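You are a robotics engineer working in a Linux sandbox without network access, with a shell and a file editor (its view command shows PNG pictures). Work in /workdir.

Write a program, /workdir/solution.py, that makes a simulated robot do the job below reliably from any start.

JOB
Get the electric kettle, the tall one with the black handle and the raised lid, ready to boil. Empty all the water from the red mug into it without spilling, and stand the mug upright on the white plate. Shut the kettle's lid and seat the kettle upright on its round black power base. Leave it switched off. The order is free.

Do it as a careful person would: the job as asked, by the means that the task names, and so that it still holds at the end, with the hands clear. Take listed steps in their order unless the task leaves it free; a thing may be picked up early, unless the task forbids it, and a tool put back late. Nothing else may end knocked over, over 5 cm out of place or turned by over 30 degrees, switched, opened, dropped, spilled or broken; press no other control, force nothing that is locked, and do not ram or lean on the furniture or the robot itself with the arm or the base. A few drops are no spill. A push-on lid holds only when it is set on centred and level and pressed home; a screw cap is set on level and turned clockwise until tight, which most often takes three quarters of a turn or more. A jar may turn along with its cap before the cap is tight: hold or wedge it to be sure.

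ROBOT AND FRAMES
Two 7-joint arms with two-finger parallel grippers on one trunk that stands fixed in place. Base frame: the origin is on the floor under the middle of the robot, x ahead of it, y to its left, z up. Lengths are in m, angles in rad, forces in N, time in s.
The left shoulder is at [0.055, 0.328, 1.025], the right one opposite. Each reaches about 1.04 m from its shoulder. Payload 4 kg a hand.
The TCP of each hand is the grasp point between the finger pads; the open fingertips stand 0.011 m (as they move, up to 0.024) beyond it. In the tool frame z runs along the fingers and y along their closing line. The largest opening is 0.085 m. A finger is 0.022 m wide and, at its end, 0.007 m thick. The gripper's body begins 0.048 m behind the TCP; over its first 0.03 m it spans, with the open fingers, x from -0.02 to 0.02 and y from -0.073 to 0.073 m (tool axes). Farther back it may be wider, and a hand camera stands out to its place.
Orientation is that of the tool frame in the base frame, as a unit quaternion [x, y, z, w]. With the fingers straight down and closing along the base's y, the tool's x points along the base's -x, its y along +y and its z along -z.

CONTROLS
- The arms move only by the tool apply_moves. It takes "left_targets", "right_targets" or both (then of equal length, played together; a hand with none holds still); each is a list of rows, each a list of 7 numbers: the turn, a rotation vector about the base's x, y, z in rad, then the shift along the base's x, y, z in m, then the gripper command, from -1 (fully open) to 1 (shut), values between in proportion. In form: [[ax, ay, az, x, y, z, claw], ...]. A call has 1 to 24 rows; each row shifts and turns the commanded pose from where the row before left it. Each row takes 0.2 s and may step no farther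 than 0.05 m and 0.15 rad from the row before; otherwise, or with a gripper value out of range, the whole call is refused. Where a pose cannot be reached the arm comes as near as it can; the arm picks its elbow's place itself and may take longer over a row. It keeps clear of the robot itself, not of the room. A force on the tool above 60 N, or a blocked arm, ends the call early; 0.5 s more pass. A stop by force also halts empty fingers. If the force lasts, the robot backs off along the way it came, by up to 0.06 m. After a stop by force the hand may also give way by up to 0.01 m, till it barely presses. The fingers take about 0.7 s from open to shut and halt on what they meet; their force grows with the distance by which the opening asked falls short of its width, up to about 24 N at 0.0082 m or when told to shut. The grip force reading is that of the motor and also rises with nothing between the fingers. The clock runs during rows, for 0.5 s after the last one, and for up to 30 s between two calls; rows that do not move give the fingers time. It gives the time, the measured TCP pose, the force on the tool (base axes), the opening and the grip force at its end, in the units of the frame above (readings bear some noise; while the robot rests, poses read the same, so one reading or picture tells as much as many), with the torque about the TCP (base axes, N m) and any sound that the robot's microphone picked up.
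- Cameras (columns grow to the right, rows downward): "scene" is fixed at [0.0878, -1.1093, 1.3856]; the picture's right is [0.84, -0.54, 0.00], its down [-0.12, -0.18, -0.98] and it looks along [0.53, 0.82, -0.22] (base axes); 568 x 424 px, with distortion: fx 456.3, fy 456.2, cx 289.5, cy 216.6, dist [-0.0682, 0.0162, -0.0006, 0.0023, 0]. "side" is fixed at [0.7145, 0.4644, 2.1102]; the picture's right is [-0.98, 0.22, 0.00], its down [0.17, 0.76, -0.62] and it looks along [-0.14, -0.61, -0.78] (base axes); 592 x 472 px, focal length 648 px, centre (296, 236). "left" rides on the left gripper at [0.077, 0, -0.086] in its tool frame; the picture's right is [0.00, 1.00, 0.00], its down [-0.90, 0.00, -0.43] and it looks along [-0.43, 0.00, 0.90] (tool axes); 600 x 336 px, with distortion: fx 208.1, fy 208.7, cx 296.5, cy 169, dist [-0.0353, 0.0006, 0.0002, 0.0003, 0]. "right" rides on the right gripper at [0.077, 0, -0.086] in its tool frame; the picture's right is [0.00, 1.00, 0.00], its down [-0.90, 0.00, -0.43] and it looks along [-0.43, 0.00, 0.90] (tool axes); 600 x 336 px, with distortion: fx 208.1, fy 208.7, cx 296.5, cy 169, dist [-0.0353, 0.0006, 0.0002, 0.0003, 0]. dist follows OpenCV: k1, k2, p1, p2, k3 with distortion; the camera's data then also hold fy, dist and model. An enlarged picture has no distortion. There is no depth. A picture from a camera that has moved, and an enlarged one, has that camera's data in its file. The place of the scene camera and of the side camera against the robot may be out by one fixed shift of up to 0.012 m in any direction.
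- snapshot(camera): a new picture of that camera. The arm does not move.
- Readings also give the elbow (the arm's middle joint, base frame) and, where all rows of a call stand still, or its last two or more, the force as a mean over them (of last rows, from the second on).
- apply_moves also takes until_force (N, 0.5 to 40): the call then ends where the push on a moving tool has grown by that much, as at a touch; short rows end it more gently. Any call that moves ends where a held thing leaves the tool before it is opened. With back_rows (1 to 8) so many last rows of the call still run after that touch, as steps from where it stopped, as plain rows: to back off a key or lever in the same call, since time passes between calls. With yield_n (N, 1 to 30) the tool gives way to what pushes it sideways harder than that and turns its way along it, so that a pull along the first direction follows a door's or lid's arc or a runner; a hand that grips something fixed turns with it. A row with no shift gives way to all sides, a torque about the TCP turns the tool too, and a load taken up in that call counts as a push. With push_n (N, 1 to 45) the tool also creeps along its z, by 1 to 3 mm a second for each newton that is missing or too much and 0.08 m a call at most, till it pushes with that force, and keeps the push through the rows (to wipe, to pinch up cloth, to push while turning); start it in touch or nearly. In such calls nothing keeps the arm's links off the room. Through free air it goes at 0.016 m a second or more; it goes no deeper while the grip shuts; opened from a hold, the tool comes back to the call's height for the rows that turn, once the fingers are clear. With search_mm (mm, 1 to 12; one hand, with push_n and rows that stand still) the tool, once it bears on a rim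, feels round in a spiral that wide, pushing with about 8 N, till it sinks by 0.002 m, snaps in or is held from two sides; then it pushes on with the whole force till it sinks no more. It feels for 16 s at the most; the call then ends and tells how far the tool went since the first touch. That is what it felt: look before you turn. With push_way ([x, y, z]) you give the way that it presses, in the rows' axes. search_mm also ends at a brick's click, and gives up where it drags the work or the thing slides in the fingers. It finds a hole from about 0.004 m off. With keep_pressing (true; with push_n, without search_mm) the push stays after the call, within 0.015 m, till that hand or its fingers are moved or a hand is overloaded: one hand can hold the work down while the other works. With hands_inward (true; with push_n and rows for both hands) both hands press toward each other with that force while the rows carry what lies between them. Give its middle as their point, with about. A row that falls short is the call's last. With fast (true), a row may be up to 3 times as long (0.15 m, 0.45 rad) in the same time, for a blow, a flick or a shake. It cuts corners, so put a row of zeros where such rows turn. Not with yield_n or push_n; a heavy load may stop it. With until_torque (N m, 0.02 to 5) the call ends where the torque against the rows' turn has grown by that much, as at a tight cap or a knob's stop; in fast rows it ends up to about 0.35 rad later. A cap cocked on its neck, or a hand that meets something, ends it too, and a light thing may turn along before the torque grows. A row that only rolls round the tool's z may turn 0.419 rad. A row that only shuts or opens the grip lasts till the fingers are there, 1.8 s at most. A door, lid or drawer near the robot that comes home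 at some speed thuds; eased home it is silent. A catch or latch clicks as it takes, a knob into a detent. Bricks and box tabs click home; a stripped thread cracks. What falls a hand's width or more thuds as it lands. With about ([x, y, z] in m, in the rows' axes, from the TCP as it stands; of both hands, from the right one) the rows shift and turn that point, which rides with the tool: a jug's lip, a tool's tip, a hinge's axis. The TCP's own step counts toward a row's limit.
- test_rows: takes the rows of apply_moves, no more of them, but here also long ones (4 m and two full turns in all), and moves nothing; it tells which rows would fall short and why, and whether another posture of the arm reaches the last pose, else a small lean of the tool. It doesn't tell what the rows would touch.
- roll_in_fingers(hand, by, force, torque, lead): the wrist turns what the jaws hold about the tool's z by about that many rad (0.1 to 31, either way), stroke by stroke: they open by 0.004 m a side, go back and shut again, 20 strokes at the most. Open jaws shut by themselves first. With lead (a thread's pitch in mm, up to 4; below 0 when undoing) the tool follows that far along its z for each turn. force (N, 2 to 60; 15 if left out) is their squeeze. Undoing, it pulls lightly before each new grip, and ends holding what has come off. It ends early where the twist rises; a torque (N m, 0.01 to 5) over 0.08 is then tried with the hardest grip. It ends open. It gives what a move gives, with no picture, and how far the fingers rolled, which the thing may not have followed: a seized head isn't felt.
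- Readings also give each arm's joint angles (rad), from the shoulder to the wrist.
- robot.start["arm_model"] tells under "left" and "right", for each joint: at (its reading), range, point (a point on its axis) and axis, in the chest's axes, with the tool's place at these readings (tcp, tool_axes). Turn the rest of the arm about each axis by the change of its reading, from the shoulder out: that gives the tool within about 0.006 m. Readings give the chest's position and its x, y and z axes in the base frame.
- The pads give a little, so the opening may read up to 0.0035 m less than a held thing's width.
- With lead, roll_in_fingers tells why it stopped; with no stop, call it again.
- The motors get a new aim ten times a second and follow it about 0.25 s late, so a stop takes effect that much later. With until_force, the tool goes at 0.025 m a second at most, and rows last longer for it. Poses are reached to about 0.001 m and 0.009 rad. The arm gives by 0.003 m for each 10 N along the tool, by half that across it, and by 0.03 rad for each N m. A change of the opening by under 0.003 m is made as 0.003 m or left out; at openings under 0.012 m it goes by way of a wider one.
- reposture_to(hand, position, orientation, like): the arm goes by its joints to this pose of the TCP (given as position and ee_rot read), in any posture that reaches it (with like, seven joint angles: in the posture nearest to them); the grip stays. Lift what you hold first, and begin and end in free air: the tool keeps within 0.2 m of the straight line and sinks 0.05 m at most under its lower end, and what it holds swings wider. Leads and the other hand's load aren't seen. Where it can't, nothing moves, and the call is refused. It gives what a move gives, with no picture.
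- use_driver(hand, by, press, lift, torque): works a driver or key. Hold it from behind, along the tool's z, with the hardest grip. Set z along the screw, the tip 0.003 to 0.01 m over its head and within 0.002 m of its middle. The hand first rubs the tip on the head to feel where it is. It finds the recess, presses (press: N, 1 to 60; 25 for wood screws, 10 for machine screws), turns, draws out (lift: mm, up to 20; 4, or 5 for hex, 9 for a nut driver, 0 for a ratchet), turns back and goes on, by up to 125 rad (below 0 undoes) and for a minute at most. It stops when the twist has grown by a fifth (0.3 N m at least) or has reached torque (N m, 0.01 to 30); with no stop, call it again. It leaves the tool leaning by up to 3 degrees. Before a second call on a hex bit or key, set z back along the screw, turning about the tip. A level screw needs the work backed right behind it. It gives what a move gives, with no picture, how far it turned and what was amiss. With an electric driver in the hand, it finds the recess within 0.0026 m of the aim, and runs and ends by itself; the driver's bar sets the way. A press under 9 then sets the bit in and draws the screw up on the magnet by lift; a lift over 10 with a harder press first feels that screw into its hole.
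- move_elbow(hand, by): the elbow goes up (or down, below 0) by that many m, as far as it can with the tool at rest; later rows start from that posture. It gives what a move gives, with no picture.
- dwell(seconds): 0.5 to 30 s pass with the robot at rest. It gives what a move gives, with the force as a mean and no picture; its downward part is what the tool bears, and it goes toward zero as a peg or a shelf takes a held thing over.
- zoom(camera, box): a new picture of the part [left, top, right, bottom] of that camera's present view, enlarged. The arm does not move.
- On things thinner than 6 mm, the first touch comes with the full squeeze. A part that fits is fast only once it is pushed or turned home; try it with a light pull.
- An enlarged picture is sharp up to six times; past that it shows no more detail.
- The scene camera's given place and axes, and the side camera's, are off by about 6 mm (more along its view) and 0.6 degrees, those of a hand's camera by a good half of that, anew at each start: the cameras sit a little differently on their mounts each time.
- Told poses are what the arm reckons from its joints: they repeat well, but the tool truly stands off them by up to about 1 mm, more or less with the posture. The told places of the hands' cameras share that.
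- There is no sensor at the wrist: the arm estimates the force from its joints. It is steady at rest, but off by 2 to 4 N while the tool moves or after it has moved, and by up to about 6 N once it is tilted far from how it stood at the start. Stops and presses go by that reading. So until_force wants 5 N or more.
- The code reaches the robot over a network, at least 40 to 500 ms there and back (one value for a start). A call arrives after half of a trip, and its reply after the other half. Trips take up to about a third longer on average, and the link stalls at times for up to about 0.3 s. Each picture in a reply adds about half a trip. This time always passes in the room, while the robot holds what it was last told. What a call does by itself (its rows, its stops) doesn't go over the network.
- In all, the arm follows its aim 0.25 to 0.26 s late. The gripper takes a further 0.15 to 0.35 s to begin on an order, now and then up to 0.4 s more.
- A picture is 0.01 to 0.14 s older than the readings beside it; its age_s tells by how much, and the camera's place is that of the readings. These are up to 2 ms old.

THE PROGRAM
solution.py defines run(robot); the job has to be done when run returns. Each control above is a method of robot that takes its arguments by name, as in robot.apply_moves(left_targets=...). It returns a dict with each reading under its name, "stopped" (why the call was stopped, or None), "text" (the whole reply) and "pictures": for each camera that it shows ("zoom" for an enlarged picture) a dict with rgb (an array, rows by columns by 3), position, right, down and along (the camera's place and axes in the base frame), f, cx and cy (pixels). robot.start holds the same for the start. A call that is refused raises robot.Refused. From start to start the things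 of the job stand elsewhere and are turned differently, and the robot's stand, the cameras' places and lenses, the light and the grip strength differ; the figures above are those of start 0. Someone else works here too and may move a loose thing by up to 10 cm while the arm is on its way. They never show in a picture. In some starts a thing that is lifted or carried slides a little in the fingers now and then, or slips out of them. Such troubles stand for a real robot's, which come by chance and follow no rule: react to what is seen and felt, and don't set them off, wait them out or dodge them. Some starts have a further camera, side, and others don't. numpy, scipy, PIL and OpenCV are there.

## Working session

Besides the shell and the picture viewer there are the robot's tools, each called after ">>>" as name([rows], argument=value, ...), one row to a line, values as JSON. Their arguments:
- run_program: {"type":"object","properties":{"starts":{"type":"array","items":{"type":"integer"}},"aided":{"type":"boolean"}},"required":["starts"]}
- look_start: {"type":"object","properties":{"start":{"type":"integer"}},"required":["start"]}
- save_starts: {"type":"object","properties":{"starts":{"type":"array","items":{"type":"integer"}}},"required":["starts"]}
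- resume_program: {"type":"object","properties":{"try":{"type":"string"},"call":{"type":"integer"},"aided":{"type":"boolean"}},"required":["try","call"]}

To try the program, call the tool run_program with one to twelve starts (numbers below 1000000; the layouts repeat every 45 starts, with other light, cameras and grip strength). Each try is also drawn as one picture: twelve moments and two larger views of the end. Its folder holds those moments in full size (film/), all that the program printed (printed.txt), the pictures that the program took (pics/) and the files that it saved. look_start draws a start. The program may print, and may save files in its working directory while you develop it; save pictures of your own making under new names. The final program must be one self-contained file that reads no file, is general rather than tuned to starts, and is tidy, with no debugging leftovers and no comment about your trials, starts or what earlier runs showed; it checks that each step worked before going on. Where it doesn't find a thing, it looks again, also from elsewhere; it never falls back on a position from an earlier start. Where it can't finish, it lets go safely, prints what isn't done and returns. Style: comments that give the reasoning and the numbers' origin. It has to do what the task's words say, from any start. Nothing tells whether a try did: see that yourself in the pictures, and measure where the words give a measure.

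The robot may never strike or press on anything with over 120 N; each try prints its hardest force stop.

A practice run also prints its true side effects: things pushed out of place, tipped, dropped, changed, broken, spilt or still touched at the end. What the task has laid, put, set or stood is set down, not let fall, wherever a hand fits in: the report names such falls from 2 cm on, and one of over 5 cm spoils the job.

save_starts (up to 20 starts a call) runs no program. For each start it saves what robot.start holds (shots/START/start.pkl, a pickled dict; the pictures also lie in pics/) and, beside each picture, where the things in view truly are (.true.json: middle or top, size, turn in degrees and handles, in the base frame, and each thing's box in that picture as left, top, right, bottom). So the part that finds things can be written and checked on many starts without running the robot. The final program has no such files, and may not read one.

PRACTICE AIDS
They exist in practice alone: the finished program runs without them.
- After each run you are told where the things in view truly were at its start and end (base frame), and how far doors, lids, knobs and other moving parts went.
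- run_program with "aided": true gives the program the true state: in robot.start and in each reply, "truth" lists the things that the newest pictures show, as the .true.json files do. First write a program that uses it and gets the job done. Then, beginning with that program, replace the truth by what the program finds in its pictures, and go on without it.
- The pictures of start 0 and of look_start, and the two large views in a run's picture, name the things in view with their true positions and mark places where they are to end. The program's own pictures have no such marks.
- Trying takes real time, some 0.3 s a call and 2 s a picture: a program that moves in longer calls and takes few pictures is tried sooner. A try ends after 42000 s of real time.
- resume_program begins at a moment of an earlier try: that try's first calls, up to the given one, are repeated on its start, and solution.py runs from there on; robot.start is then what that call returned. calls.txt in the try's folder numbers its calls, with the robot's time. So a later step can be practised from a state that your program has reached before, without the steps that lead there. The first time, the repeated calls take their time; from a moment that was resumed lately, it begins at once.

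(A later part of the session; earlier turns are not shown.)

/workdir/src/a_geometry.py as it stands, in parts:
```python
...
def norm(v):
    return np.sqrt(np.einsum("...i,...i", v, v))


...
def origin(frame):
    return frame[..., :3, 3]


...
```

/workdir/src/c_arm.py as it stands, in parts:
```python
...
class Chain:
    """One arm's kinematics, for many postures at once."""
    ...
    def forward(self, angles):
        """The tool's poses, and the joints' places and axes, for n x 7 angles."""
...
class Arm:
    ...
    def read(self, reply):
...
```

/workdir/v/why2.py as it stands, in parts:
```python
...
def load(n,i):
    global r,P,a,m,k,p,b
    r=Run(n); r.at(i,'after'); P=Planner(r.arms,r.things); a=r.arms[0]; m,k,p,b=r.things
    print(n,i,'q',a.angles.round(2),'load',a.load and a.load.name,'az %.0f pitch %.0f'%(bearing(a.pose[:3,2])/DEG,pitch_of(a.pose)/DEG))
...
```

```bash
cd /workdir && head -c 9000 runs/030_start8/out.txt; echo; echo ...; wc runs/030_start8/out.txt
```

```text
    5 [2/0] find
   31 [41/31]    trusted ['scene', 'right', 'left', 'side']
   31 [41/31]    identify mug ok a0.80/431 e(1 -1 0) y-138/-138 t0/0 old  1.9s #4
   31 [41/31]    identify kettle ok a0.73/2622 e(1 -1 -0) y5/5 t0/0 old  6.1s #5
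   31 [41/31]    identify plate ok a0.91/632 e(1 -1 0) t0/0 old  0.5s #6
   31 [41/31]    identify power base ok a0.67/1242 e(1 -2 0) t1/0 old  0.7s #7
   31 [41/31]    spot [0. 0. 0.]
   31 [41/31] clear_plate
   31 [41/31] empty_mug
   31 [44/34]    look mug ok a0.80/274 e(1 -1 0) y-138/-138 t0/0  0.4s #8
   31 [48/38]    look kettle ok a0.73/1521 e(1 -1 -0) y5/5 t0/0  1.0s #9
   31 [51/41]    look mug ok a0.80/274 e(1 -1 0) y-138/-138 t0/0  1.3s #10
   31 [55/45]    look kettle ok a0.73/1521 e(1 -1 -0) y5/5 t0/0  3.5s #11
   31 [59/49]    look plate ok a0.91/413 e(1 -1 0) t0/0  0.3s #12
   31 [63/53]    look power base ok a0.67/730 e(1 -2 0) t1/0  0.4s #13
   31 [63/53] swivel mug 
   31 [63/53] begin 
   31 [63/53]    plan right cost 1.0 az -138 pitch 89
  102 [70/56]    look mug ok a0.67/337 e(1 -1 0) y-139/-138 t0/0  0.4s #14
  102 [74/60]    look kettle ok a0.70/1724 e(1 -1 -0) y5/5 t0/0  1.0s #15
  110 [78/63]    look mug ok a0.67/339 e(1 -1 0) y-139/-138 t0/0  1.3s #16
  114 [82/66]    look mug ok a0.63/339 e(1 -1 0) y-139/-138 t0/0  0.4s #17
  128 [86/66] release right  F [-2. -0.  2.] gap 0.0771
  129 [90/69]    look mug ok a0.63/299 e(2 -1 0) y-51/-50 t0/0  0.7s #18
  133 [91/69]    exit 0.9 [-0.025  0.026  0.035]
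  135 [96/72]    look mug ok a0.67/305 e(2 -1 0) y-51/-50 t0/0  1.2s #19
  141 [100/75]    look mug ok a0.75/329 e(2 -1 0) y-51/-50 t0/0  0.3s #20
  141 [100/75] begin 
  141 [100/75]    plan right cost 5.2 az 49 pitch 35
  170 [106/78]    look mug ok a0.79/301 e(2 -1 0) y-50/-50 t0/0  0.3s #21
  170 [110/82]    look kettle ok a0.76/1706 e(2 -1 -0) y5/5 t0/0  0.7s #22
  178 [113/84]    look mug ok a0.76/246 e(2 -1 0) y-50/-50 t0/0  0.9s #23
  182 [116/86]    look mug ok a0.76/204 e(2 -1 0) y-50/-50 t0/0  0.2s #24
  187 [118/86] lift right F [-0.  0.  1.] gap 0.0144
  189 [121/88]    look mug ok a0.76/153 e(1 -0 -0) y-45/-45 t12/12  HELD gap0.0125 F[ 1. -0. -6.] 0.2s #25
  192 [125/91]    look mug ok a0.78/195 e(2 -0 -0) y-41/-41 t3/3  HELD gap0.0125 F[ 1. -1. -4.] 0.4s #26
  192 [125/91] convey right  kettle F [ 1. -1. -4.] gap 0.0125
  192 [125/91]    go_on 4.6
  200 [131/95]    look mug ok a0.72/285 e(2 -1 -1) y-41/-41 t0/1  HELD gap0.0125 F[ 2. -1. -6.] 0.3s #27
  200 [135/99]    look kettle ok a0.70/1014 e(1 -0 -0) y5/5 t0/0  0.7s #28
  209 [140/103]    look mug ok a0.78/294 e(2 0 -1) y-78/-79 t1/1  HELD gap0.0125 F[ 1. -1. -4.] 0.4s #29
  209 [144/107]    look kettle ok a0.71/1113 e(2 -1 -0) y5/5 t0/0  0.7s #30
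  217 [148/110]    look mug ok a0.79/276 e(1 -1 -1) y-79/-79 t32/32  HELD gap0.0120 F[-1. -1. -4.] 0.2s #31
  217 [151/113]    look kettle ok a0.73/1265 e(2 -1 -0) y5/5 t0/0  0.4s #32
  217 [151/113]    end pose: tilt 112 yaw -71 [-0.043 -0.074  0.342] q [-2.  -0.7 -0.5  1.8  1.8 -1.7 -1.6]
  217 [154/116]    lid True 81.9 #33
  227 [160/120]    look mug ok a0.58/316 e(-0 -3 1) y-5/-5 t111/111  HELD gap0.0120 F[-2. -1. -3.] 0.4s #34
  237 [162/120] place_mug
  237 [162/120] convey right  plate F [ 2. -0. -2.] gap 0.012
  237 [162/120]    go_on none
  237 [162/120] put_back right F [ 2. -0. -2.] gap 0.012
  246 [167/123]    look mug ok a0.78/264 e(1 -1 0) y-51/-50 t1/1  HELD gap0.0120 F[ 1. -1. -2.] 0.2s #35
  251 [168/123] release right  F [ 2. -2. -0.] gap 0.012
  252 [172/126]    look mug ok a0.77/278 e(2 -0 0) y-50/-50 t0/0  0.6s #36
  257 [173/126]    exit 1.3 [-0.042 -0.051  0.046]
  260 [177/128]    look mug ok a0.77/246 e(2 0 -0) y-50/-50 t0/0  0.4s #37
  265 [178/128] RETRY no way found to carry it on [ 2. -2.  0.] 0.0244
  265 [178/128] place_mug
  265 [178/128] stands_on mug plate 
  265 [181/131]    look mug ok a0.79/303 e(2 -0 -0) y-50/-50 t0/0  0.2s #38
  265 [184/134]    look plate ok a0.91/333 e(1 -1 0) t0/0  0.1s #39
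  265 [184/134]    on seat [ 0.036  0.274 -0.007] tilt 0.1 False
  265 [187/137]    look mug ok a0.79/303 e(2 -0 -0) y-50/-50 t0/0  0.6s #40
  265 [191/141]    look kettle ok a0.75/1710 e(2 -0 -0) y5/5 t0/0  2.0s #41
  265 [194/144]    look plate ok a0.91/333 e(1 -1 0) t0/0  0.1s #42
  265 [198/148]    look power base ok a0.61/783 e(1 -2 0) t1/0  0.3s #43
  265 [198/148] begin 
  265 [198/148]    plan right cost 2.7 az 50 pitch 35
  283 [205/151]    look mug ok a0.79/302 e(2 -0 -0) y-50/-50 t0/0  0.3s #44
  283 [209/155]    look kettle ok a0.76/1703 e(2 -1 -0) y5/5 t0/0  0.9s #45
  291 [212/157]    look mug ok a0.77/246 e(2 1 -1) y-50/-50 t0/0  0.9s #46
  295 [215/159]    look mug ok a0.76/208 e(2 1 -1) y-50/-50 t1/0  0.2s #47
  300 [217/159] lift right F [ 1. -1.  2.] gap 0.014
  303 [220/161]    look mug ok a0.76/148 e(1 -0 -1) y-46/-46 t10/10  HELD gap0.0125 F[ 2. -0. -3.] 0.2s #48
  306 [223/163]    look mug ok a0.76/156 e(1 1 -1) y-45/-44 t1/2  HELD gap0.0125 F[ 1. -1. -2.] 0.2s #49
  306 [223/163] convey right  plate F [ 1. -1. -2.] gap 0.0125
  306 [223/163]    go_on 3.3
  309 [228/166]    look mug ok a0.76/188 e(2 -1 -0) y-44/-44 t1/1  HELD gap0.0125 F[ 1. -1. -3.] 0.3s #50
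  309 [231/169]    look plate ok a0.90/271 e(1 -1 0) t0/0  0.2s #51
  318 [236/173]    look mug ok a0.74/317 e(1 -1 -1) y-111/-110 t5/5  HELD gap0.0120 F[ 0.  0. -3.] 0.4s #52
  318 [240/177]    look plate ok a0.87/311 e(1 -1 0) t0/0  0.3s #53
  327 [245/181]    look mug ok a0.64/385 e(1 -1 -1) y179/179 t9/9  HELD gap0.0120 F[-3.  0. -1.] 0.5s #54
  327 [248/184]    look plate ok a0.85/232 e(1 -1 0) t0/0  0.2s #55
  327 [248/184] RETRY the mug has slid in the fingers [-3.  0. -1.] 0.012
  327 [248/184] place_mug
  327 [248/184] convey right  plate F [-3.  0. -1.] gap 0.012
  327 [248/184]    go_on 2.0
  333 [254/188]    look mug ok a0.62/398 e(1 -1 0) y179/179 t0/0  HELD gap0.0120 F[-4. -0. -2.] 0.5s #56
  333 [257/191]    look plate ok a0.86/220 e(1 -1 0) t0/0  0.2s #57
  339 [262/195]    look mug ok a0.63/400 e(0 -1 -0) y179/180 t0/0  HELD gap0.0120 F[-4. -1. -1.] 0.5s #58
  339 [265/198]    look plate ok a0.85/218 e(1 -1 0) t0/0  0.2s #59
  344 [270/202]    look mug ok a0.61/401 e(0 -1 -1) y-180/-179 t0/1  HELD gap0.0120 F[-3.  1. -2.] 0.5s #60
  344 [273/205]    look plate ok a0.86/218 e(1 -1 0) t0/0  0.2s #61
  344 [273/205]    end pose: tilt 0 yaw -180 [-0.    -0.     0.006] q [-0.6  0.6 -0.3  2.4 -1.2 -1.5  0.2]
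  344 [273/205] set_down right  F [-3.  1. -2.] gap 0.012
  350 [278/209]    look mug ok a0.61/403 e(1 -1 -0) y-180/-179 t0/0  HELD gap0.0120 F[-3.  0.  0.] 0.4s #62
  355 [279/209] release right  F [-3. -1.  1.] gap 0.0116
  356 [284/213]    look mug ok a0.63/358 e(1 -0 -1) y-179/-179 t0/0  1.4s #63
  363 [285/213]    exit 2.0 [-0.012  0.065  0.045]
  366 [291/217]    look mug ok a0.66/422 e(1 -1 -1) y-180/-179 t0/0  1.5s #64
  372 [292/217] stands_on mug plate 
  372 [296/221]    look mug ok a0.67/358 e(1 -1 -0) y-179/-179 t0/0  0.4s #65
  372 [300/225]    look plate ok a0.93/368 e(1 -1 0) t0/0  0.3s #66
  372 [300/225]    on seat [ 0.  0. -0.] tilt 0.3 True
  372 [300/225] shut_lid
  372 [303/228]    look kettle ok a0.77/1310 e(1 -1 -0) y5/5 t0/0  0.7s #67
  372 [307/232]    look mug ok a0.67/357 e(1 -1 -0) y-179/-179 t0/0  0.4s #68
  372 [307/232] begin 
  372 [307/232]    plan left cost 2.0 az -75 pitch 25
  401 [314/235]    look mug ok a0.68/323 e(2 -0 -1) y-179/-179 t0/0  0.3s #69
  401 [318/239]    look kettle ok a0.78/1351 e(1 -1 -0) y5/5 t0/0  0.8s #70
  407 [323/243]    look kettle ok a0.77/1373 e(1 -1 -0) y5/5 t0/0  0.8s #71
  416 [328/246]    lid False 2.9 #72
  416 [328/246] begin 
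  416 [328/246]    plan right cost 0.5 az 45 pitch 65
  427 [336/249]    look mug ok a0.70/318 e(1 -1 -0) y-179/-179 t0/0  0.3s #73
  427 [340/253]    look kettle ok a0.67/1485 e(2 -0 -1) y5/5 t0/0  0.9s #74
  433 [345/257]    look kettle ok a0.66/1473 e(2 -1 -1) y5/5 t0/0  0.9s #75
  439 [346/257]     > appl heard: click
  443 [348/257] seat_kettle
  443 [348/257] stands_on kettle power base 
  443 [352/261]    look kettle ok a0.67/1483 e(2 -1 -1) y5/5 t0/0  0.8s #76
  443 [356/265]    look power base ok a0.61/787 e(1 -2 0) t1/0  0.4s #77
  443 [356/265]    on seat [-0.279  0.58  -0.013] tilt 0.3 False
  443 [359/268]    look mug ok a0.70/318 e(1 -1 -1) y-179/-179 t0/0  1.2s #78
  443 [363/272]    look kettle ok a0.67/1483 e(2 -0 -1) y5/5 t0/0  2.7s #79
  443 [366/275]    look plate ok a0.93/287 e(1 -1 0) t0/0  0.2s #80
  443 [370/279]    look power base ok a0.61/788 e(1 -2 0) t1/0  0.4s #81
  443 [370/279] swivel kettle 
  443 [370/279] begin 
  443 [370/279]    plan left cost 3.7 az -89 pitch 40
  479 [379/282]    look mug ok a0.66/324 e(1 -0 -2) y-179/-179 t1/0  0.3s #82
  479 [383/286]    look kettle ok a0.70/1674 e(1 -1 -0) y5/5 t0/0  0.9s #83
  487 [388/290]    look kettle ok a0.68/1593 e(1 -1 -1) y5/5 t0/0  2.6s #84
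  493 [393/294]    look kettle ok a0.69/1528 e(1 -1 -0) y5/5 t0/0  0.8s #85
  506 [396/294] release left  F [ 4.  3. -0.] gap 
...
  356  3923 22809 runs/030_start8/out.txt
```

```bash
cd /workdir && tail -c +8950 runs/030_start8/out.txt | grep -v "look \(plate\|power\|mug\)" | cut -c1-190 | head -150
```

```text
  506 [396/294] release left  F [ 4.  3. -0.] gap 0.026
  508 [397/294]     > appl the left forearm leant on something, up to 9 N
  508 [401/298]    look kettle ok a0.67/1329 e(1 -0 -0) y85/85 t0/0  3.3s #86
  515 [402/298]     > appl the left forearm leant on something, up to 12 N
  515 [402/298]     > appl stops so far: 1
  515 [402/298]     > appl stopped in row 2 (left hand): the arm was blocked (arm near the robot's body); the commanded pose is now the measured one
  515 [402/298]    exit 1.5 [-0.073  0.017  0.027]
  517 [404/298]     > appl the left forearm leant on something, up to 10 N
  517 [404/298]     > appl stops so far: 2
  517 [404/298]     > appl stopped in row 7 (left hand): the arm was blocked (arm near the robot's body); the commanded pose is now the measured one
  517 [408/302]    look kettle ok a0.67/1463 e(1 0 -0) y85/85 t0/0  3.1s #87
  525 [409/302]     > appl stops so far: 2
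  525 [413/306]    look kettle ok a0.65/1381 e(1 0 -0) y85/85 t0/0  0.8s #88
  525 [413/306] begin 
  525 [413/306]    plan right cost 2.6 az -9 pitch 22
  540 [414/306]     > repo stops so far: 2
  551 [415/306]     > repo stops so far: 2
  553 [417/306]     > appl stops so far: 2
  553 [424/313]    look kettle ok a0.68/1562 e(1 0 -1) y85/85 t0/0  0.8s #90
  561 [425/313]     > appl stops so far: 2
  561 [429/317]    look kettle ok a0.70/1492 e(1 0 -1) y85/85 t0/0  3.0s #91
  567 [430/317]     > appl stops so far: 2
  567 [434/321]    look kettle ok a0.68/1425 e(1 0 -1) y85/85 t0/0  0.8s #92
  573 [435/321]     > appl stops so far: 2
  575 [436/321]     > appl stops so far: 2
  575 [436/321] lift right F [-0. -1.  3.] gap 0.0384
  578 [437/321]     > appl stops so far: 2
  578 [441/325]    look kettle ok a0.71/1220 e(2 -0 -1) y80/79 t3/3  HELD gap0.0400 F[  1.  -0. -16.] tq0.80 z0.029 1.0s #93
  584 [442/325]     > appl stops so far: 2
  584 [446/329]    look kettle ok a0.71/1213 e(1 -1 -1) y76/76 t5/5  HELD gap0.0405 F[  0.  -1. -16.] tq0.87 z0.032 1.0s #94
  584 [446/329] convey right  power base F [  0.  -1. -16.] gap 0.0405
  584 [446/329]    go_on 5.3
  589 [448/329]     > appl stops so far: 2
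  589 [452/333]    look kettle ok a0.71/1212 e(2 -0 -1) y73/73 t6/6  HELD gap0.0407 F[ -1.   0. -16.] tq0.90 z0.047 1.0s #95
  589 [455/336] RETRY the kettle has slid in the fingers [ -1.   0. -16.] 0.0407
  589 [455/336] seat_kettle
  589 [455/336] convey right  power base F [ -1.   0. -16.] gap 0.0407
  589 [455/336]    go_on 16.1
  597 [457/336]     > appl stops so far: 2
  597 [461/340]    look kettle ok a0.72/1174 e(2 -0 -1) y73/73 t8/9  HELD gap0.0407 F[ -1.  -1. -17.] tq0.81 z0.134 0.9s #97
  605 [465/343]     > appl stops so far: 2
  610 [466/343]     > appl stops so far: 2
  610 [470/347]    look kettle ok a0.71/1066 e(2 -2 -0) y67/67 t7/7  HELD gap0.0412 F[ -0.  -2. -16.] tq0.89 z0.137 0.9s #99
  618 [473/349]     > appl stops so far: 3
  618 [473/349]     > appl stopped in row 16 (right hand): the arm was blocked; the commanded pose is now the measured one
  618 [473/349] RETRY stopped in row 16 (right hand): the arm was blocked; the commanded pose is now the measured one [ -0.  -0. -16.] 0.0412
  618 [473/349] seat_kettle
  618 [473/349] convey right  power base F [ -0.  -0. -16.] gap 0.0412
  618 [473/349]    go_on 18.7
  620 [475/349]     > appl stops so far: 4
  620 [475/349]     > appl stopped in row 4 (right hand): the arm was blocked; the commanded pose is now the measured one
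  620 [475/349] RETRY stopped in row 4 (right hand): the arm was blocked; the commanded pose is now the measured one [ -1.  -1. -15.] 0.0412
  620 [475/349] seat_kettle
  620 [475/349] convey right  power base F [ -1.  -1. -15.] gap 0.0412
  620 [475/349]    go_on 18.9
  625 [477/349]     > appl stops so far: 5
  625 [477/349]     > appl stopped in row 11 (right hand): the arm was blocked; the commanded pose is now the measured one
  625 [477/349] RETRY stopped in row 11 (right hand): the arm was blocked; the commanded pose is now the measured one [  0.  -1. -14.] 0.0405
  625 [477/349] seat_kettle
  625 [477/349] convey right  power base F [  0.  -1. -14.] gap 0.0405
  625 [477/349]    go_on 19.8
  629 [479/349]     > appl stops so far: 6
  629 [479/349]     > appl stopped in row 8 (right hand): the arm was blocked; the commanded pose is now the measured one
  629 [479/349] RETRY stopped in row 8 (right hand): the arm was blocked; the commanded pose is now the measured one [  0.  -2. -12.] 0.0405
  629 [479/349] seat_kettle
  629 [479/349] convey right  power base F [  0.  -2. -12.] gap 0.0405
  629 [479/349]    go_on 19.7
  632 [481/349]     > appl stops so far: 7
  632 [481/349]     > appl stopped in row 8 (right hand): the arm was blocked; the commanded pose is now the measured one
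  632 [481/349] RETRY stopped in row 8 (right hand): the arm was blocked; the commanded pose is now the measured one [ -0.  -0. -11.] 0.0405
  632 [481/349] seat_kettle
  632 [481/349] convey right  power base F [ -0.  -0. -11.] gap 0.0405
  632 [481/349]    go_on 20.5
  636 [483/349]     > appl stops so far: 8
  636 [483/349]     > appl stopped in row 8 (right hand): the arm was blocked; the commanded pose is now the measured one
  636 [483/349] RETRY stopped in row 8 (right hand): the arm was blocked; the commanded pose is now the measured one [  0.  -2. -12.] 0.0405
  636 [483/349] seat_kettle
  636 [483/349] convey right  power base F [  0.  -2. -12.] gap 0.0405
  636 [483/349]    go_on 20.0
  639 [485/349]     > appl stops so far: 9
  639 [485/349]     > appl stopped in row 8 (right hand): the arm was blocked; the commanded pose is now the measured one
  639 [485/349] RETRY stopped in row 8 (right hand): the arm was blocked; the commanded pose is now the measured one [  0.  -1. -13.] 0.0405
  639 [485/349] seat_kettle
  639 [485/349] convey right  power base F [  0.  -1. -13.] gap 0.0405
  639 [485/349]    go_on none
  639 [485/349] put_back right F [  0.  -1. -13.] gap 0.0405
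  644 [486/349]     > appl stops so far: 10
  644 [486/349]     > appl stopped in row 20 (right hand): the arm was blocked; the commanded pose is now the measured one
  644 [490/353]    look kettle ok a0.62/1161 e(1 1 1) y76/76 t3/3  HELD gap0.0405 F[ -0.  -3. -15.] tq1.00 z0.035 0.9s #101
  652 [491/353]     > appl stops so far: 10
  658 [492/353]     > appl stops so far: 10
  664 [493/353]     > appl stops so far: 10
  670 [494/353]     > appl stops so far: 10
  676 [495/353]     > appl stops so far: 10
  682 [496/353]     > appl stops so far: 10
  687 [497/353]     > appl stops so far: 10
  692 [498/353]     > appl stops so far: 10
  693 [499/353]     > appl stops so far: 10
  694 [500/353]     > appl stops so far: 10
  694 [500/353] release right  F [0. 2. 4.] gap 0.0388
  698 [501/353]     > appl stops so far: 10
  698 [505/357]    look kettle ok a0.70/1274 e(2 0 -1) y82/81 t0/0  2.7s #102
  703 [506/357]     > appl stops so far: 10
  703 [506/357]    exit 2.8 [-0.079  0.01   0.   ]
  707 [508/357]     > appl stops so far: 10
  707 [512/361]    look kettle ok a0.71/1483 e(2 0 -1) y82/81 t0/0  2.8s #103
  715 [513/361]     > appl stops so far: 10
  715 [513/361] RETRY no way found to carry it on [ 1.  1. -1.] 0.0552
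  715 [513/361] seat_kettle
  715 [513/361] stands_on kettle power base 
  715 [517/365]    look kettle ok a0.67/1486 e(2 -0 -1) y81/81 t0/0  0.8s #104
  715 [521/369]    on seat [-0.271  0.582 -0.013] tilt 0.2 False
  715 [528/376]    look kettle ok a0.67/1486 e(2 -0 -1) y81/81 t0/0  2.8s #107
  715 [535/383] begin 
  715 [535/383]    plan right cost 2.7 az -13 pitch 22
  746 [536/383]     > repo stops so far: 10
  747 [538/383]     > appl stops so far: 10
  747 [545/390]    look kettle ok a0.67/1582 e(2 -0 -1) y81/81 t0/0  0.8s #111
  754 [546/390]     > appl stops so far: 10
  754 [550/394]    look kettle ok a0.70/1501 e(2 -0 -1) y81/81 t0/0  2.9s #112
  761 [551/394]     > appl stops so far: 10
  761 [555/398]    look kettle ok a0.69/1436 e(2 -0 -1) y82/81 t0/0  0.8s #113
  767 [556/398]     > appl stops so far: 10
  769 [557/398]     > appl stops so far: 10
  769 [557/398] lift right F [-1. -1.  1.] gap 0.0384
  772 [558/398]     > appl stops so far: 10
  772 [562/402]    look kettle ok a0.71/1190 e(2 -0 -0) y76/76 t3/3  HELD gap0.0405 F[  0.  -0. -17.] tq0.80 z0.028 0.8s #114
  777 [563/402]     > appl stops so far: 10
  777 [567/406]    look kettle ok a0.70/1211 e(2 0 -0) y73/72 t5/5  HELD gap0.0407 F[  1.  -1. -16.] tq0.87 z0.031 0.9s #115
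  777 [567/406] convey right  power base F [  1.  -1. -16.] gap 0.0407
  777 [567/406]    go_on 11.6
  784 [569/406]     > appl stops so far: 10
  784 [573/410]    look kettle ok a0.72/1143 e(2 -0 -0) y70/70 t5/6  HELD gap0.0416 F[ -0.  -1. -16.] tq0.83 z0.134 0.8s #116
  784 [576/413] RETRY the kettle has slid in the fingers [ -0.  -1. -16.] 0.0416
  784 [576/413] seat_kettle
  784 [576/413] convey right  power base F [ -0.  -1. -16.] gap 0.0416
  784 [576/413]    go_on none
  784 [576/413] put_back right F [ -0.  -1. -16.] gap 0.0416
  792 [577/413]     > appl stops so far: 10
  792 [581/417]    look kettle ok a0.71/1246 e(2 -1 -0) y84/84 t4/4  HELD gap0.0420 F[ -0.  -1. -16.] tq0.87 z0.037 0.9s #118
  799 [582/417]     > appl stops so far: 10
  802 [583/417]     > appl stops so far: 10
  803 [584/417]     > appl stops so far: 10
  804 [585/417]     > appl stops so far: 10
  804 [585/417] release right  F [2. 1. 4.] gap 0.0392
  807 [586/417]     > appl stops so far: 10
  807 [590/421]    look kettle ok a0.69/1262 e(1 -1 -1) y83/83 t0/0  3.0s #119
  813 [591/421]     > appl stops so far: 10
  813 [591/421]    exit 3.0 [-0.079  0.005  0.008]
```

```bash
cd /workdir && head -60 runs/030_start36/out.txt | cut -c1-170; echo ......; grep -n "power base\|on seat\|plate ok" runs/030_start36/out.txt | tail -30 | cut -c1-170; echo; grep -n "power base\|RETRY" runs/028_start36/out.txt | head -20 | cut -c1-170
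```

```text
    5 [2/0] find
   31 [39/30]    trusted ['right', 'left', 'side']
   31 [39/30]    identify mug ok a0.85/554 e(0 -0 0) y131/131 t0/0 old  1.5s #4
   31 [39/30]    identify kettle ok a0.81/2522 e(1 0 -0) y-120/-120 t0/0 old  3.8s #5
   31 [39/30]    identify plate ok a0.86/686 e(-1 -1 0) t0/0 old  0.3s #6
   31 [39/30]    identify power base ok a0.76/1054 e(-1 -2 1) t10/10 old  0.6s #7
   31 [39/30]    spot [0. 0. 0.]
   31 [39/30] clear_plate
   31 [39/30] begin 
   31 [39/30]    plan right cost 0.6 az 9 pitch 55
   52 [45/32]    look mug ok a0.83/242 e(-0 -1 -0) y132/131 t0/0  0.1s #8
   52 [48/35]    look kettle ok a0.78/1272 e(1 -0 -1) y-120/-120 t0/0  0.5s #9
   57 [52/38]    look plate ok a0.86/205 e(-1 -1 0) t0/0  0.1s #10
   57 [55/41]    look power base ok a0.75/503 e(-1 -2 1) t10/10  0.3s #11
   63 [56/41]    exit 0.0 [-0.07  -0.012  0.037]
   69 [62/44]    look plate ok a0.98/333 e(0 -1 0) t0/0  0.2s #12
   69 [65/47]    look power base ok a0.77/515 e(-1 -1 0) t1/0  0.3s #13
   69 [65/47] empty_mug
   69 [67/49]    look mug ok a0.83/242 e(-0 -1 -0) y131/131 t0/0  0.2s #14
   69 [70/52]    look kettle ok a0.78/1273 e(1 -0 -1) y-120/-120 t0/0  0.7s #15
   69 [72/54]    look mug ok a0.83/242 e(-0 -1 -0) y132/131 t0/0  0.9s #16
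   69 [75/57]    look kettle ok a0.79/1271 e(1 -0 -1) y-120/-120 t0/0  2.9s #17
   69 [78/60]    look plate ok a0.98/333 e(0 -1 0) t0/0  0.2s #18
   69 [81/63]    look power base ok a0.77/515 e(-1 -1 0) t1/0  0.3s #19
   69 [81/63] swivel kettle 
   69 [81/63] begin 
   69 [81/63]    plan right cost 1.1 az -26 pitch 40
  100 [86/65]    look mug ok a0.85/226 e(-0 -1 0) y131/131 t0/0  0.3s #20
  100 [89/68]    look kettle ok a0.81/1141 e(1 -0 -0) y-120/-120 t0/0  0.7s #21
  104 [93/71]    look kettle ok a0.81/1199 e(1 0 -0) y-120/-120 t0/0  2.7s #22
  109 [97/74]    look kettle ok a0.80/1107 e(1 -0 -0) y-120/-120 t0/0  0.7s #23
  121 [101/74] release right  F [ 1. -3. -2.] gap 0.026
  123 [105/77]    look kettle ok a0.83/986 e(1 -0 0) y-29/-28 t0/0  2.5s #24
  127 [106/77]    exit 0.3 [-0.041 -0.095  0.037]
  130 [111/80]    look kettle ok a0.83/1229 e(1 -1 -1) y-28/-28 t0/0  2.6s #25
  136 [115/83]    look kettle ok a0.87/1260 e(1 -1 -0) y-28/-28 t0/0  0.7s #26
  136 [115/83] begin 
  136 [115/83]    plan right cost 2.5 az 31 pitch 35
  149 [121/86]    look mug ok a0.79/261 e(0 0 0) y131/131 t0/0  0.3s #27
  149 [124/89]    look kettle ok a0.87/1278 e(1 -1 -0) y-28/-28 t0/0  0.7s #28
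  154 [128/92]    look mug ok a0.79/355 e(-0 0 0) y131/131 t0/0  1.4s #29
  158 [132/95]    look mug ok a0.80/335 e(-0 0 0) y131/131 t0/0  0.3s #30
  163 [134/95] lift right F [-2. -1.  2.] gap 0.0139
  165 [138/98]    look mug ok a0.79/262 e(0 -0 -1) y127/127 t12/12  HELD gap0.0124 F[-2. -1. -4.] 0.3s #31
  167 [142/101]    look mug ok a0.66/267 e(0 0 0) y124/124 t3/3  HELD gap0.0120 F[-1. -1. -2.] 0.3s #32
  167 [142/101] convey right  kettle F [-1. -1. -2.] gap 0.012
  167 [142/101]    go_on 2.2
  173 [147/104]    look mug ok a0.78/270 e(0 0 -0) y123/123 t1/1  HELD gap0.0120 F[-1. -0. -3.] 0.2s #33
  173 [150/107]    look kettle ok a0.87/1268 e(1 -0 0) y-28/-28 t0/0  0.7s #34
  180 [154/110]    look mug ok a0.83/315 e(1 1 -1) y135/135 t0/0  HELD gap0.0120 F[-1. -2. -3.] 0.4s #35
  180 [157/113]    look kettle ok a0.87/694 e(1 -0 0) y-28/-28 t0/0  0.6s #36
  186 [161/116]    look mug ok a0.86/254 e(0 0 -0) y135/136 t28/28  HELD gap0.0120 F[ 0. -1. -1.] 0.4s #37
  186 [164/119]    look kettle ok a0.87/757 e(1 -0 0) y-28/-28 t0/0  0.6s #38
  186 [164/119]    end pose: tilt 112 yaw 135 [-0.06   0.061  0.307] q [ 0.   0.3 -0.8  1.6 -0.6  0.1  0.4]
  186 [167/122]    lid True 81.8 #39
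  193 [172/125]    look mug ok a0.62/240 e(2 0 0) y-45/-44 t112/112  HELD gap0.0120 F[-2. -2. -0.] 0.2s #40
  201 [174/125] place_mug
  201 [174/125] convey right  plate F [-0. -2. -0.] gap 0.012
  201 [174/125]    go_on 2.8
  203 [179/128]    look mug ok a0.80/313 e(1 1 -1) y136/136 t0/0  HELD gap0.0120 F[ 0. -2.  0.] 0.3s #41
......
5:   31 [39/30]    identify plate ok a0.86/686 e(-1 -1 0) t0/0 old  0.3s #6
6:   31 [39/30]    identify power base ok a0.76/1054 e(-1 -2 1) t10/10 old  0.6s #7
13:   57 [52/38]    look plate ok a0.86/205 e(-1 -1 0) t0/0  0.1s #10
14:   57 [55/41]    look power base ok a0.75/503 e(-1 -2 1) t10/10  0.3s #11
16:   69 [62/44]    look plate ok a0.98/333 e(0 -1 0) t0/0  0.2s #12
17:   69 [65/47]    look power base ok a0.77/515 e(-1 -1 0) t1/0  0.3s #13
23:   69 [78/60]    look plate ok a0.98/333 e(0 -1 0) t0/0  0.2s #18
24:   69 [81/63]    look power base ok a0.77/515 e(-1 -1 0) t1/0  0.3s #19
61:  203 [181/130]    look plate ok a0.97/197 e(0 -1 0) t0/0  0.1s #42
63:  209 [187/135]    look plate ok a0.98/207 e(0 -1 0) t0/0  0.1s #44
65:  218 [194/140]    look plate ok a0.96/180 e(0 -1 0) t0/0  0.1s #46
75:  235 [216/155]    look plate ok a0.99/283 e(0 -1 0) t0/0  0.2s #51
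76:  235 [216/155]    on seat [ 0.001 -0.002 -0.   ] tilt 0.3 True
93:  270 [260/180] stands_on kettle power base 
95:  270 [266/186]    look power base ok a0.77/567 e(-1 -1 0) t1/0  0.2s #62
96:  270 [266/186]    on seat [-0.2    0.518 -0.011] tilt 0.4 False
99:  270 [275/195]    look plate ok a0.99/319 e(0 -1 0) t0/0  0.1s #65
100:  270 [278/198]    look power base ok a0.78/567 e(-1 -1 0) t1/0  0.2s #66
110:  304 [305/215] convey right  power base F [ -1.  -2. -12.] gap 0.0389
113:  308 [312/220]    look power base ok a0.77/236 e(-1 -1 0) t1/0  0.2s #74
115:  315 [319/226]    look power base ok a0.64/193 e(-1 -1 0) t1/0  0.3s #76
117:  322 [326/232]    look power base ok a0.70/259 e(-1 -1 0) t1/0  0.3s #78
125:  351 [345/241] stands_on kettle power base 
127:  351 [351/247]    look power base ok a0.69/249 e(-1 -1 0) t1/0  0.3s #83
128:  351 [351/247]    on seat [ 0.003 -0.002  0.001] tilt 0.3 True
132:  362 [358/253]    look plate ok a0.99/338 e(0 -1 0) t0/0  0.3s #85
133:  362 [358/253]    on seat [ 0.001 -0.002 -0.   ] tilt 0.3 True
135:  362 [358/253] stands_on kettle power base 
137:  362 [364/259]    look power base ok a0.72/296 e(-1 -1 0) t1/0  0.4s #87
138:  362 [364/259]    on seat [ 0.003 -0.002  0.   ] tilt 0.4 True

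6:   31 [39/30]    identify power base ok a0.76/1049 e(-1 -1 1) t10/10 old  0.7s #7
14:   59 [55/41]    look power base ok a0.73/475 e(-1 -1 1) t10/10  0.3s #11
17:   72 [65/47]    look power base ok a0.76/511 e(-2 -1 0) t3/2  0.3s #13
18:   72 [65/47] RETRY the power base still lies on the plate [-1. -2.  1.] 0.0
25:   82 [81/58]    look power base ok a0.74/495 e(-2 -1 0) t3/2  0.3s #17
28:   95 [91/64]    look power base ok a0.74/513 e(-1 -1 0) t3/2  0.4s #19
29:   95 [91/64] RETRY the power base still lies on the plate [ 0. -1.  2.] 0.0
36:  104 [107/75]    look power base ok a0.74/435 e(-1 -1 0) t3/2  0.2s #23
39:  116 [117/81]    look power base ok a0.76/511 e(-2 -0 0) t3/2  0.4s #25
40:  116 [117/81] RETRY the power base still lies on the plate [-0. -1.  0.] 0.0
47:  126 [133/92]    look power base ok a0.73/417 e(-2 -0 0) t3/2  0.3s #29
50:  139 [143/98]    look power base ok a0.77/511 e(-2 -1 -0) t3/2  0.3s #31
51:  139 [143/98] RETRY the power base still lies on the plate [ 0. -1.  2.] 0.0
58:  148 [159/109]    look power base ok a0.75/437 e(-2 -1 -0) t3/2  0.3s #35
61:  160 [169/115]    look power base ok a0.77/511 e(-2 -1 0) t3/2  0.3s #37
62:  160 [169/115] RETRY the power base still lies on the plate [-1. -0.  1.] 0.0
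69:  169 [185/126]    look power base ok a0.76/424 e(-2 -1 0) t3/2  0.2s #41
72:  180 [195/132]    look power base ok a0.77/511 e(-2 -1 -0) t3/2  0.3s #43
73:  180 [195/132] RETRY the power base still lies on the plate [-0. -1. -0.] 0.0
80:  191 [211/143]    look power base ok a0.74/421 e(-2 -1 -0) t3/2  0.3s #47
```

```bash
cd /workdir && cat > v/t36.py <<'E'
import pickle,sys,numpy as np
for r in ['028_start36','028_start81','030_start36']:
    L,V=pickle.load(open(f'runs/{r}/log.pkl','rb'))
    b0=None;last=None
    for i,e in enumerate(L):
        T=e['T']
        if 'kettle base' in T and 'side plate' in T:
            b=np.array(T['kettle base']['centre']);p=np.array(T['side plate']['centre'])
            if b0 is None:b0=b;p0=p
            k=(tuple(b.round(3)),T['kettle base']['tilt'])
            if k!=last: print(r,i,'moved',(b-b0).round(4),'%.4f'%np.linalg.norm(b-b0),'tilt',T['kettle base']['tilt'],'dist %.4f'%np.linalg.norm((b-p)[:2]),'plate',(p-p0).round(4));last=k
E
python3 v/t36.py
```

```text
028_start36 0 moved [0. 0. 0.] 0.0000 tilt 10 dist 0.1452 plate [0. 0. 0.]
028_start36 12 moved [ 0.027  0.001 -0.009] 0.0285 tilt 2 dist 0.1720 plate [0. 0. 0.]
028_start81 0 moved [0. 0. 0.] 0.0000 tilt 10 dist 0.1528 plate [0. 0. 0.]
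028_start81 12 moved [ 0.019  0.    -0.009] 0.0210 tilt 2 dist 0.1727 plate [-0.001  0.     0.   ]
028_start81 18 moved [ 0.019  0.    -0.009] 0.0210 tilt 3 dist 0.1727 plate [-0.001  0.     0.   ]
028_start81 42 moved [ 0.019  0.    -0.009] 0.0210 tilt 2 dist 0.1727 plate [-0.001  0.     0.   ]
030_start36 0 moved [0. 0. 0.] 0.0000 tilt 10 dist 0.1452 plate [0. 0. 0.]
030_start36 12 moved [ 0.032  0.001 -0.012] 0.0342 tilt 0 dist 0.1779 plate [-0.001  0.     0.   ]
```

```bash
cd /workdir && python3 - <<'E'
import pickle,sys,numpy as np
for r in ['028_start36','028_start81','030_start36']:
    L,V=pickle.load(open(f'runs/{r}/log.pkl','rb'))
    print(r); print(L[0]['T']['kettle base']); print(L[-1]['T']['kettle base'])
E
ls runs/030_start36; tail -5 runs/030_start36/calls.txt; cat runs/030_start36/printed.txt | head
```

```text
028_start36
{'name': 'kettle base', 'centre': [0.825, -0.451, 0.943], 'size': [0.156, 0.156, 0.023], 'yaw': 118.0, 'tilt': 10, 'foot_top_z': [0.916, 0.971]}
{'name': 'kettle base', 'centre': [0.852, -0.45, 0.934], 'size': [0.156, 0.156, 0.023], 'yaw': 116.0, 'tilt': 2, 'foot_top_z': [0.919, 0.95]}
028_start81
{'name': 'kettle base', 'centre': [0.834, -0.46, 0.943], 'size': [0.156, 0.156, 0.023], 'yaw': 123.0, 'tilt': 10, 'foot_top_z': [0.913, 0.972]}
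{'name': 'kettle base', 'centre': [0.853, -0.46, 0.934], 'size': [0.156, 0.156, 0.023], 'yaw': 123.0, 'tilt': 2, 'foot_top_z': [0.918, 0.95]}
030_start36
{'name': 'kettle base', 'centre': [0.825, -0.451, 0.943], 'size': [0.156, 0.156, 0.023], 'yaw': 118.0, 'tilt': 10, 'foot_top_z': [0.916, 0.971]}
{'name': 'kettle base', 'centre': [0.857, -0.45, 0.931], 'size': [0.156, 0.156, 0.023], 'yaw': 116.0, 'tilt': 0, 'foot_top_z': [0.92, 0.943]}
calls.txt
film
film.png
log.pkl
out.txt
pics
printed.txt
solution.py
360 363.7 s zoom
361 363.9 s zoom
362 364.6 s zoom
363 364.8 s zoom
364 365.0 s zoom
```

```bash
cd /workdir && cat dev/lay.py | head -30; cat > v/s8.py <<'E'
import pickle,sys,numpy as np
sys.path.insert(0,'.')
exec(open('src/a_geometry.py').read()+open('src/b_things.py').read()+open('src/c_arm.py').read())
np.set_printoptions(precision=3,suppress=True,linewidth=200)
st=pickle.load(open('shots/8/start.pkl','rb'))
L,V=pickle.load(open('runs/030_start8/log.pkl','rb'))
for i in (82,84,85,86,87,88):
    p,q,g,_,_=L[i]['after']['arms']['left']
    ch=Chain(st,'left')
    t,j,a=ch.forward(q[None])
    print(i,q,'tcp',origin(p),'\n   elbow',j[0,3],'wrist',j[0,5],'j2',j[0,2])
E
python3 v/s8.py; ls runs/030_start8/film
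```

```text
import sys; sys.path.insert(0,'/workdir/dev')
from tab import truth
import numpy as np
def hd(a): return np.array([np.cos(a),np.sin(a),0])
def layout(s):
    T=truth(s); o=None
    for n,off in (('insulating tape',(0,0)),('screw dish',(.12,.2)),('gas union',(.02,.35)),('cross-head screwdriver',(-.05,.56))):
        if n in T: o=np.array(T[n]['centre'][:2])-off; break
    m,k,p,b=[T[n] for n in ['mug','electric kettle','side plate','kettle base']]
    my,ky=np.radians(m['yaw']),np.radians(k['yaw'])
    M=np.array(m['centre'])-0.0182*hd(my); K=np.array(k['centre'])-0.032*hd(ky); M[2]=K[2]=0.92
    return dict(o=o,M=M,my=my,K=K,ky=ky,P=np.array(p['centre']),B=np.array(b['centre']),bt=b['tilt'])
if __name__=='__main__':
  import cv2
  im=np.full((1000,1400,3),255,np.uint8)
  def uv(p): return (int(500-p[1]*900),int(550-p[0]*900))
  for s in range(45):
    L=layout(s); o=L['o']
    f=lambda v:'(%5.2f %5.2f)'%tuple(v[:2])
    print(s,'o',f(o),'M',f(L['M']),int(np.degrees(L['my'])),'K',f(L['K']),int(np.degrees(L['ky'])),'P',f(L['P']),'B',f(L['B']),L['bt'])
    for n,c,r in (('M',(0,0,255),.039),('K',(0,160,0),.066),('P',(255,0,0),.1),('B',(0,0,0),.078)):
        cv2.circle(im,uv(L[n][:2]-o),int(r*900),c,1); cv2.putText(im,str(s),uv(L[n][:2]-o),0,0.4,c,1)
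  cv2.line(im,uv((.44,.5)),uv((.44,-1)),(0,0,0),2); cv2.line(im,uv((-.15,.5)),uv((-.15,-1)),(0,0,0),2)
  cv2.circle(im,uv((.13,-.85)),6,(255,0,255),-1); cv2.circle(im,uv((.35,-.17)),90,(255,0,255),2)
  cv2.imwrite('/workdir/v/a.png',im[100:800,500:])
82 [ 0.244  0.326 -0.4    0.93  -0.576  1.381  0.923] tcp [ 0.435 -0.102  1.33 ] 
   elbow [0.19  0.304 1.424] wrist [0.434 0.136 1.529] j2 [0.128 0.325 1.224]
84 [ 0.332  0.775 -0.382  0.855 -0.506  1.091  1.154] tcp [ 0.594 -0.183  1.122] 
   elbow [0.339 0.24  1.327] wrist [0.591 0.053 1.322] j2 [0.203 0.293 1.175]
85 [ 0.379  0.82  -0.377  0.84  -0.499  1.04   1.136] tcp [ 0.594 -0.212  1.101] 
   elbow [0.346 0.222 1.314] wrist [0.591 0.025 1.299] j2 [0.207 0.284 1.168]
86 [ 1.791  0.675  1.183  1.576 -0.147  0.529 -0.618] tcp [ 0.504 -0.14   1.072] 
   elbow [0.011 0.067 1.35 ] wrist [ 0.271 -0.09   1.27 ] j2 [0.043 0.199 1.189]
87 [ 1.946  0.616  1.25   1.644 -0.044  0.56  -0.733] tcp [ 0.458 -0.133  1.087] 
   elbow [-0.022  0.096  1.365] wrist [ 0.226 -0.08   1.285] j2 [0.026 0.213 1.196]
88 [ 1.834  0.443  1.274  0.965 -0.012  1.243 -0.548] tcp [ 0.45  -0.114  1.33 ] 
   elbow [0.021 0.148 1.402] wrist [ 0.219 -0.061  1.529] j2 [0.048 0.24  1.215]
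00_0s.png
01_22s.png
02_66s.png
03_115s.png
04_168s.png
05_237s.png
06_295s.png
07_413s.png
08_508s.png
09_632s.png
10_872s.png
11_923s.png
```

View /workdir/runs/030_start8/film.png

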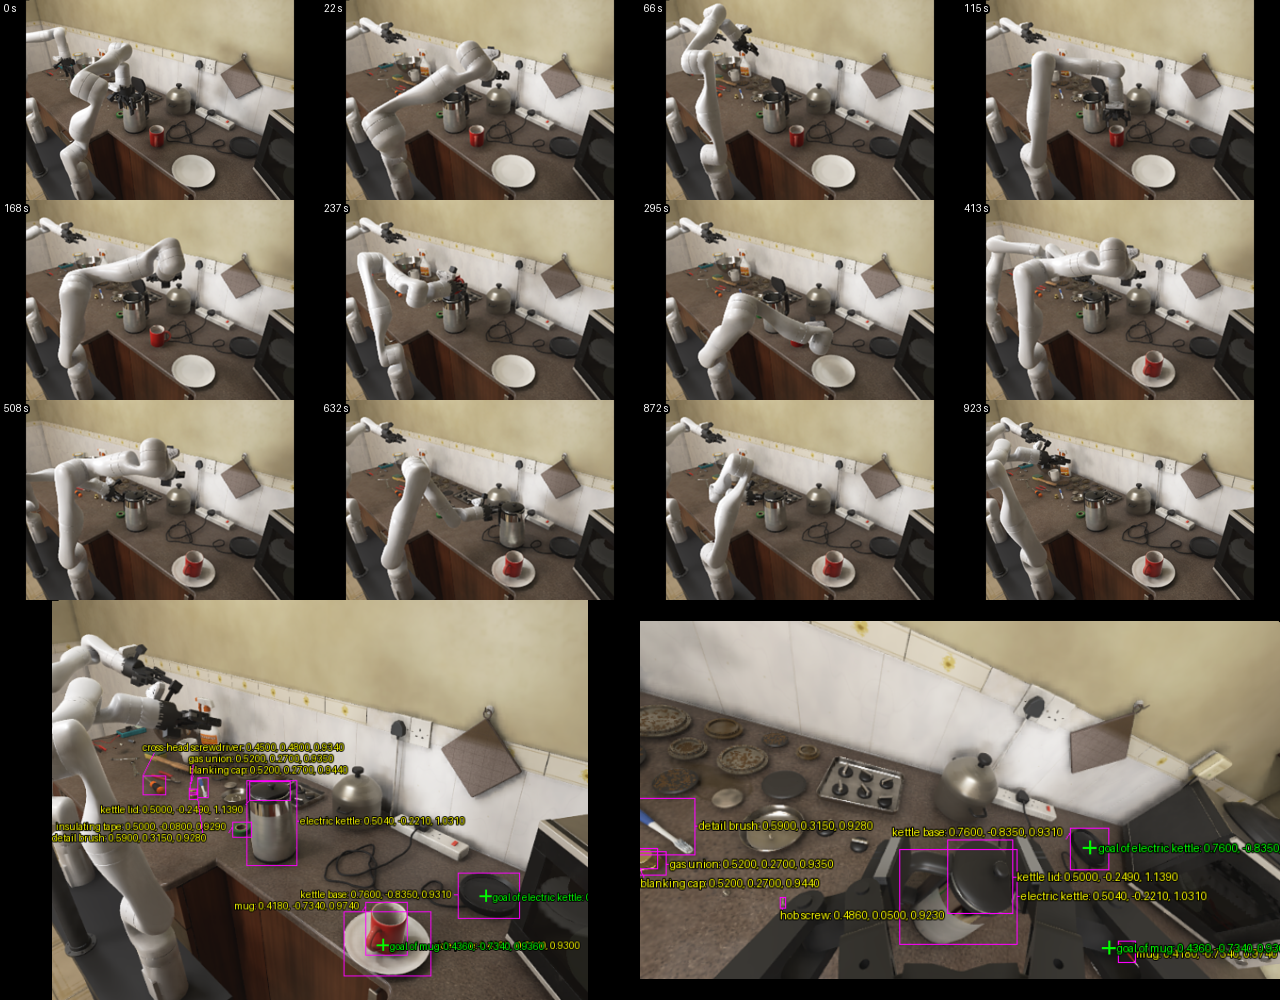

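```bash
cd /workdir && python3 - <<'E'
import cv2,glob,json
import numpy as np
ims=[]
for s in (0,8,5,12,20,33):
    f=glob.glob(f'shots/{s}/pics/*scene.png')[0]
    im=cv2.imread(f); im=cv2.resize(im,(568,424)); ims.append(im)
cv2.imwrite('v/a.png',np.vstack([np.hstack(ims[:3]),np.hstack(ims[3:])]))
E
ls runs/030_start8/film/ ; python3 -c "
import cv2;print(cv2.imread('/workdir/runs/030_start8/film/08_508s.png').shape)"
```

```text
00_0s.png
01_22s.png
02_66s.png
03_115s.png
04_168s.png
05_237s.png
06_295s.png
07_413s.png
08_508s.png
09_632s.png
10_872s.png
11_923s.png
(400, 640, 3)
```

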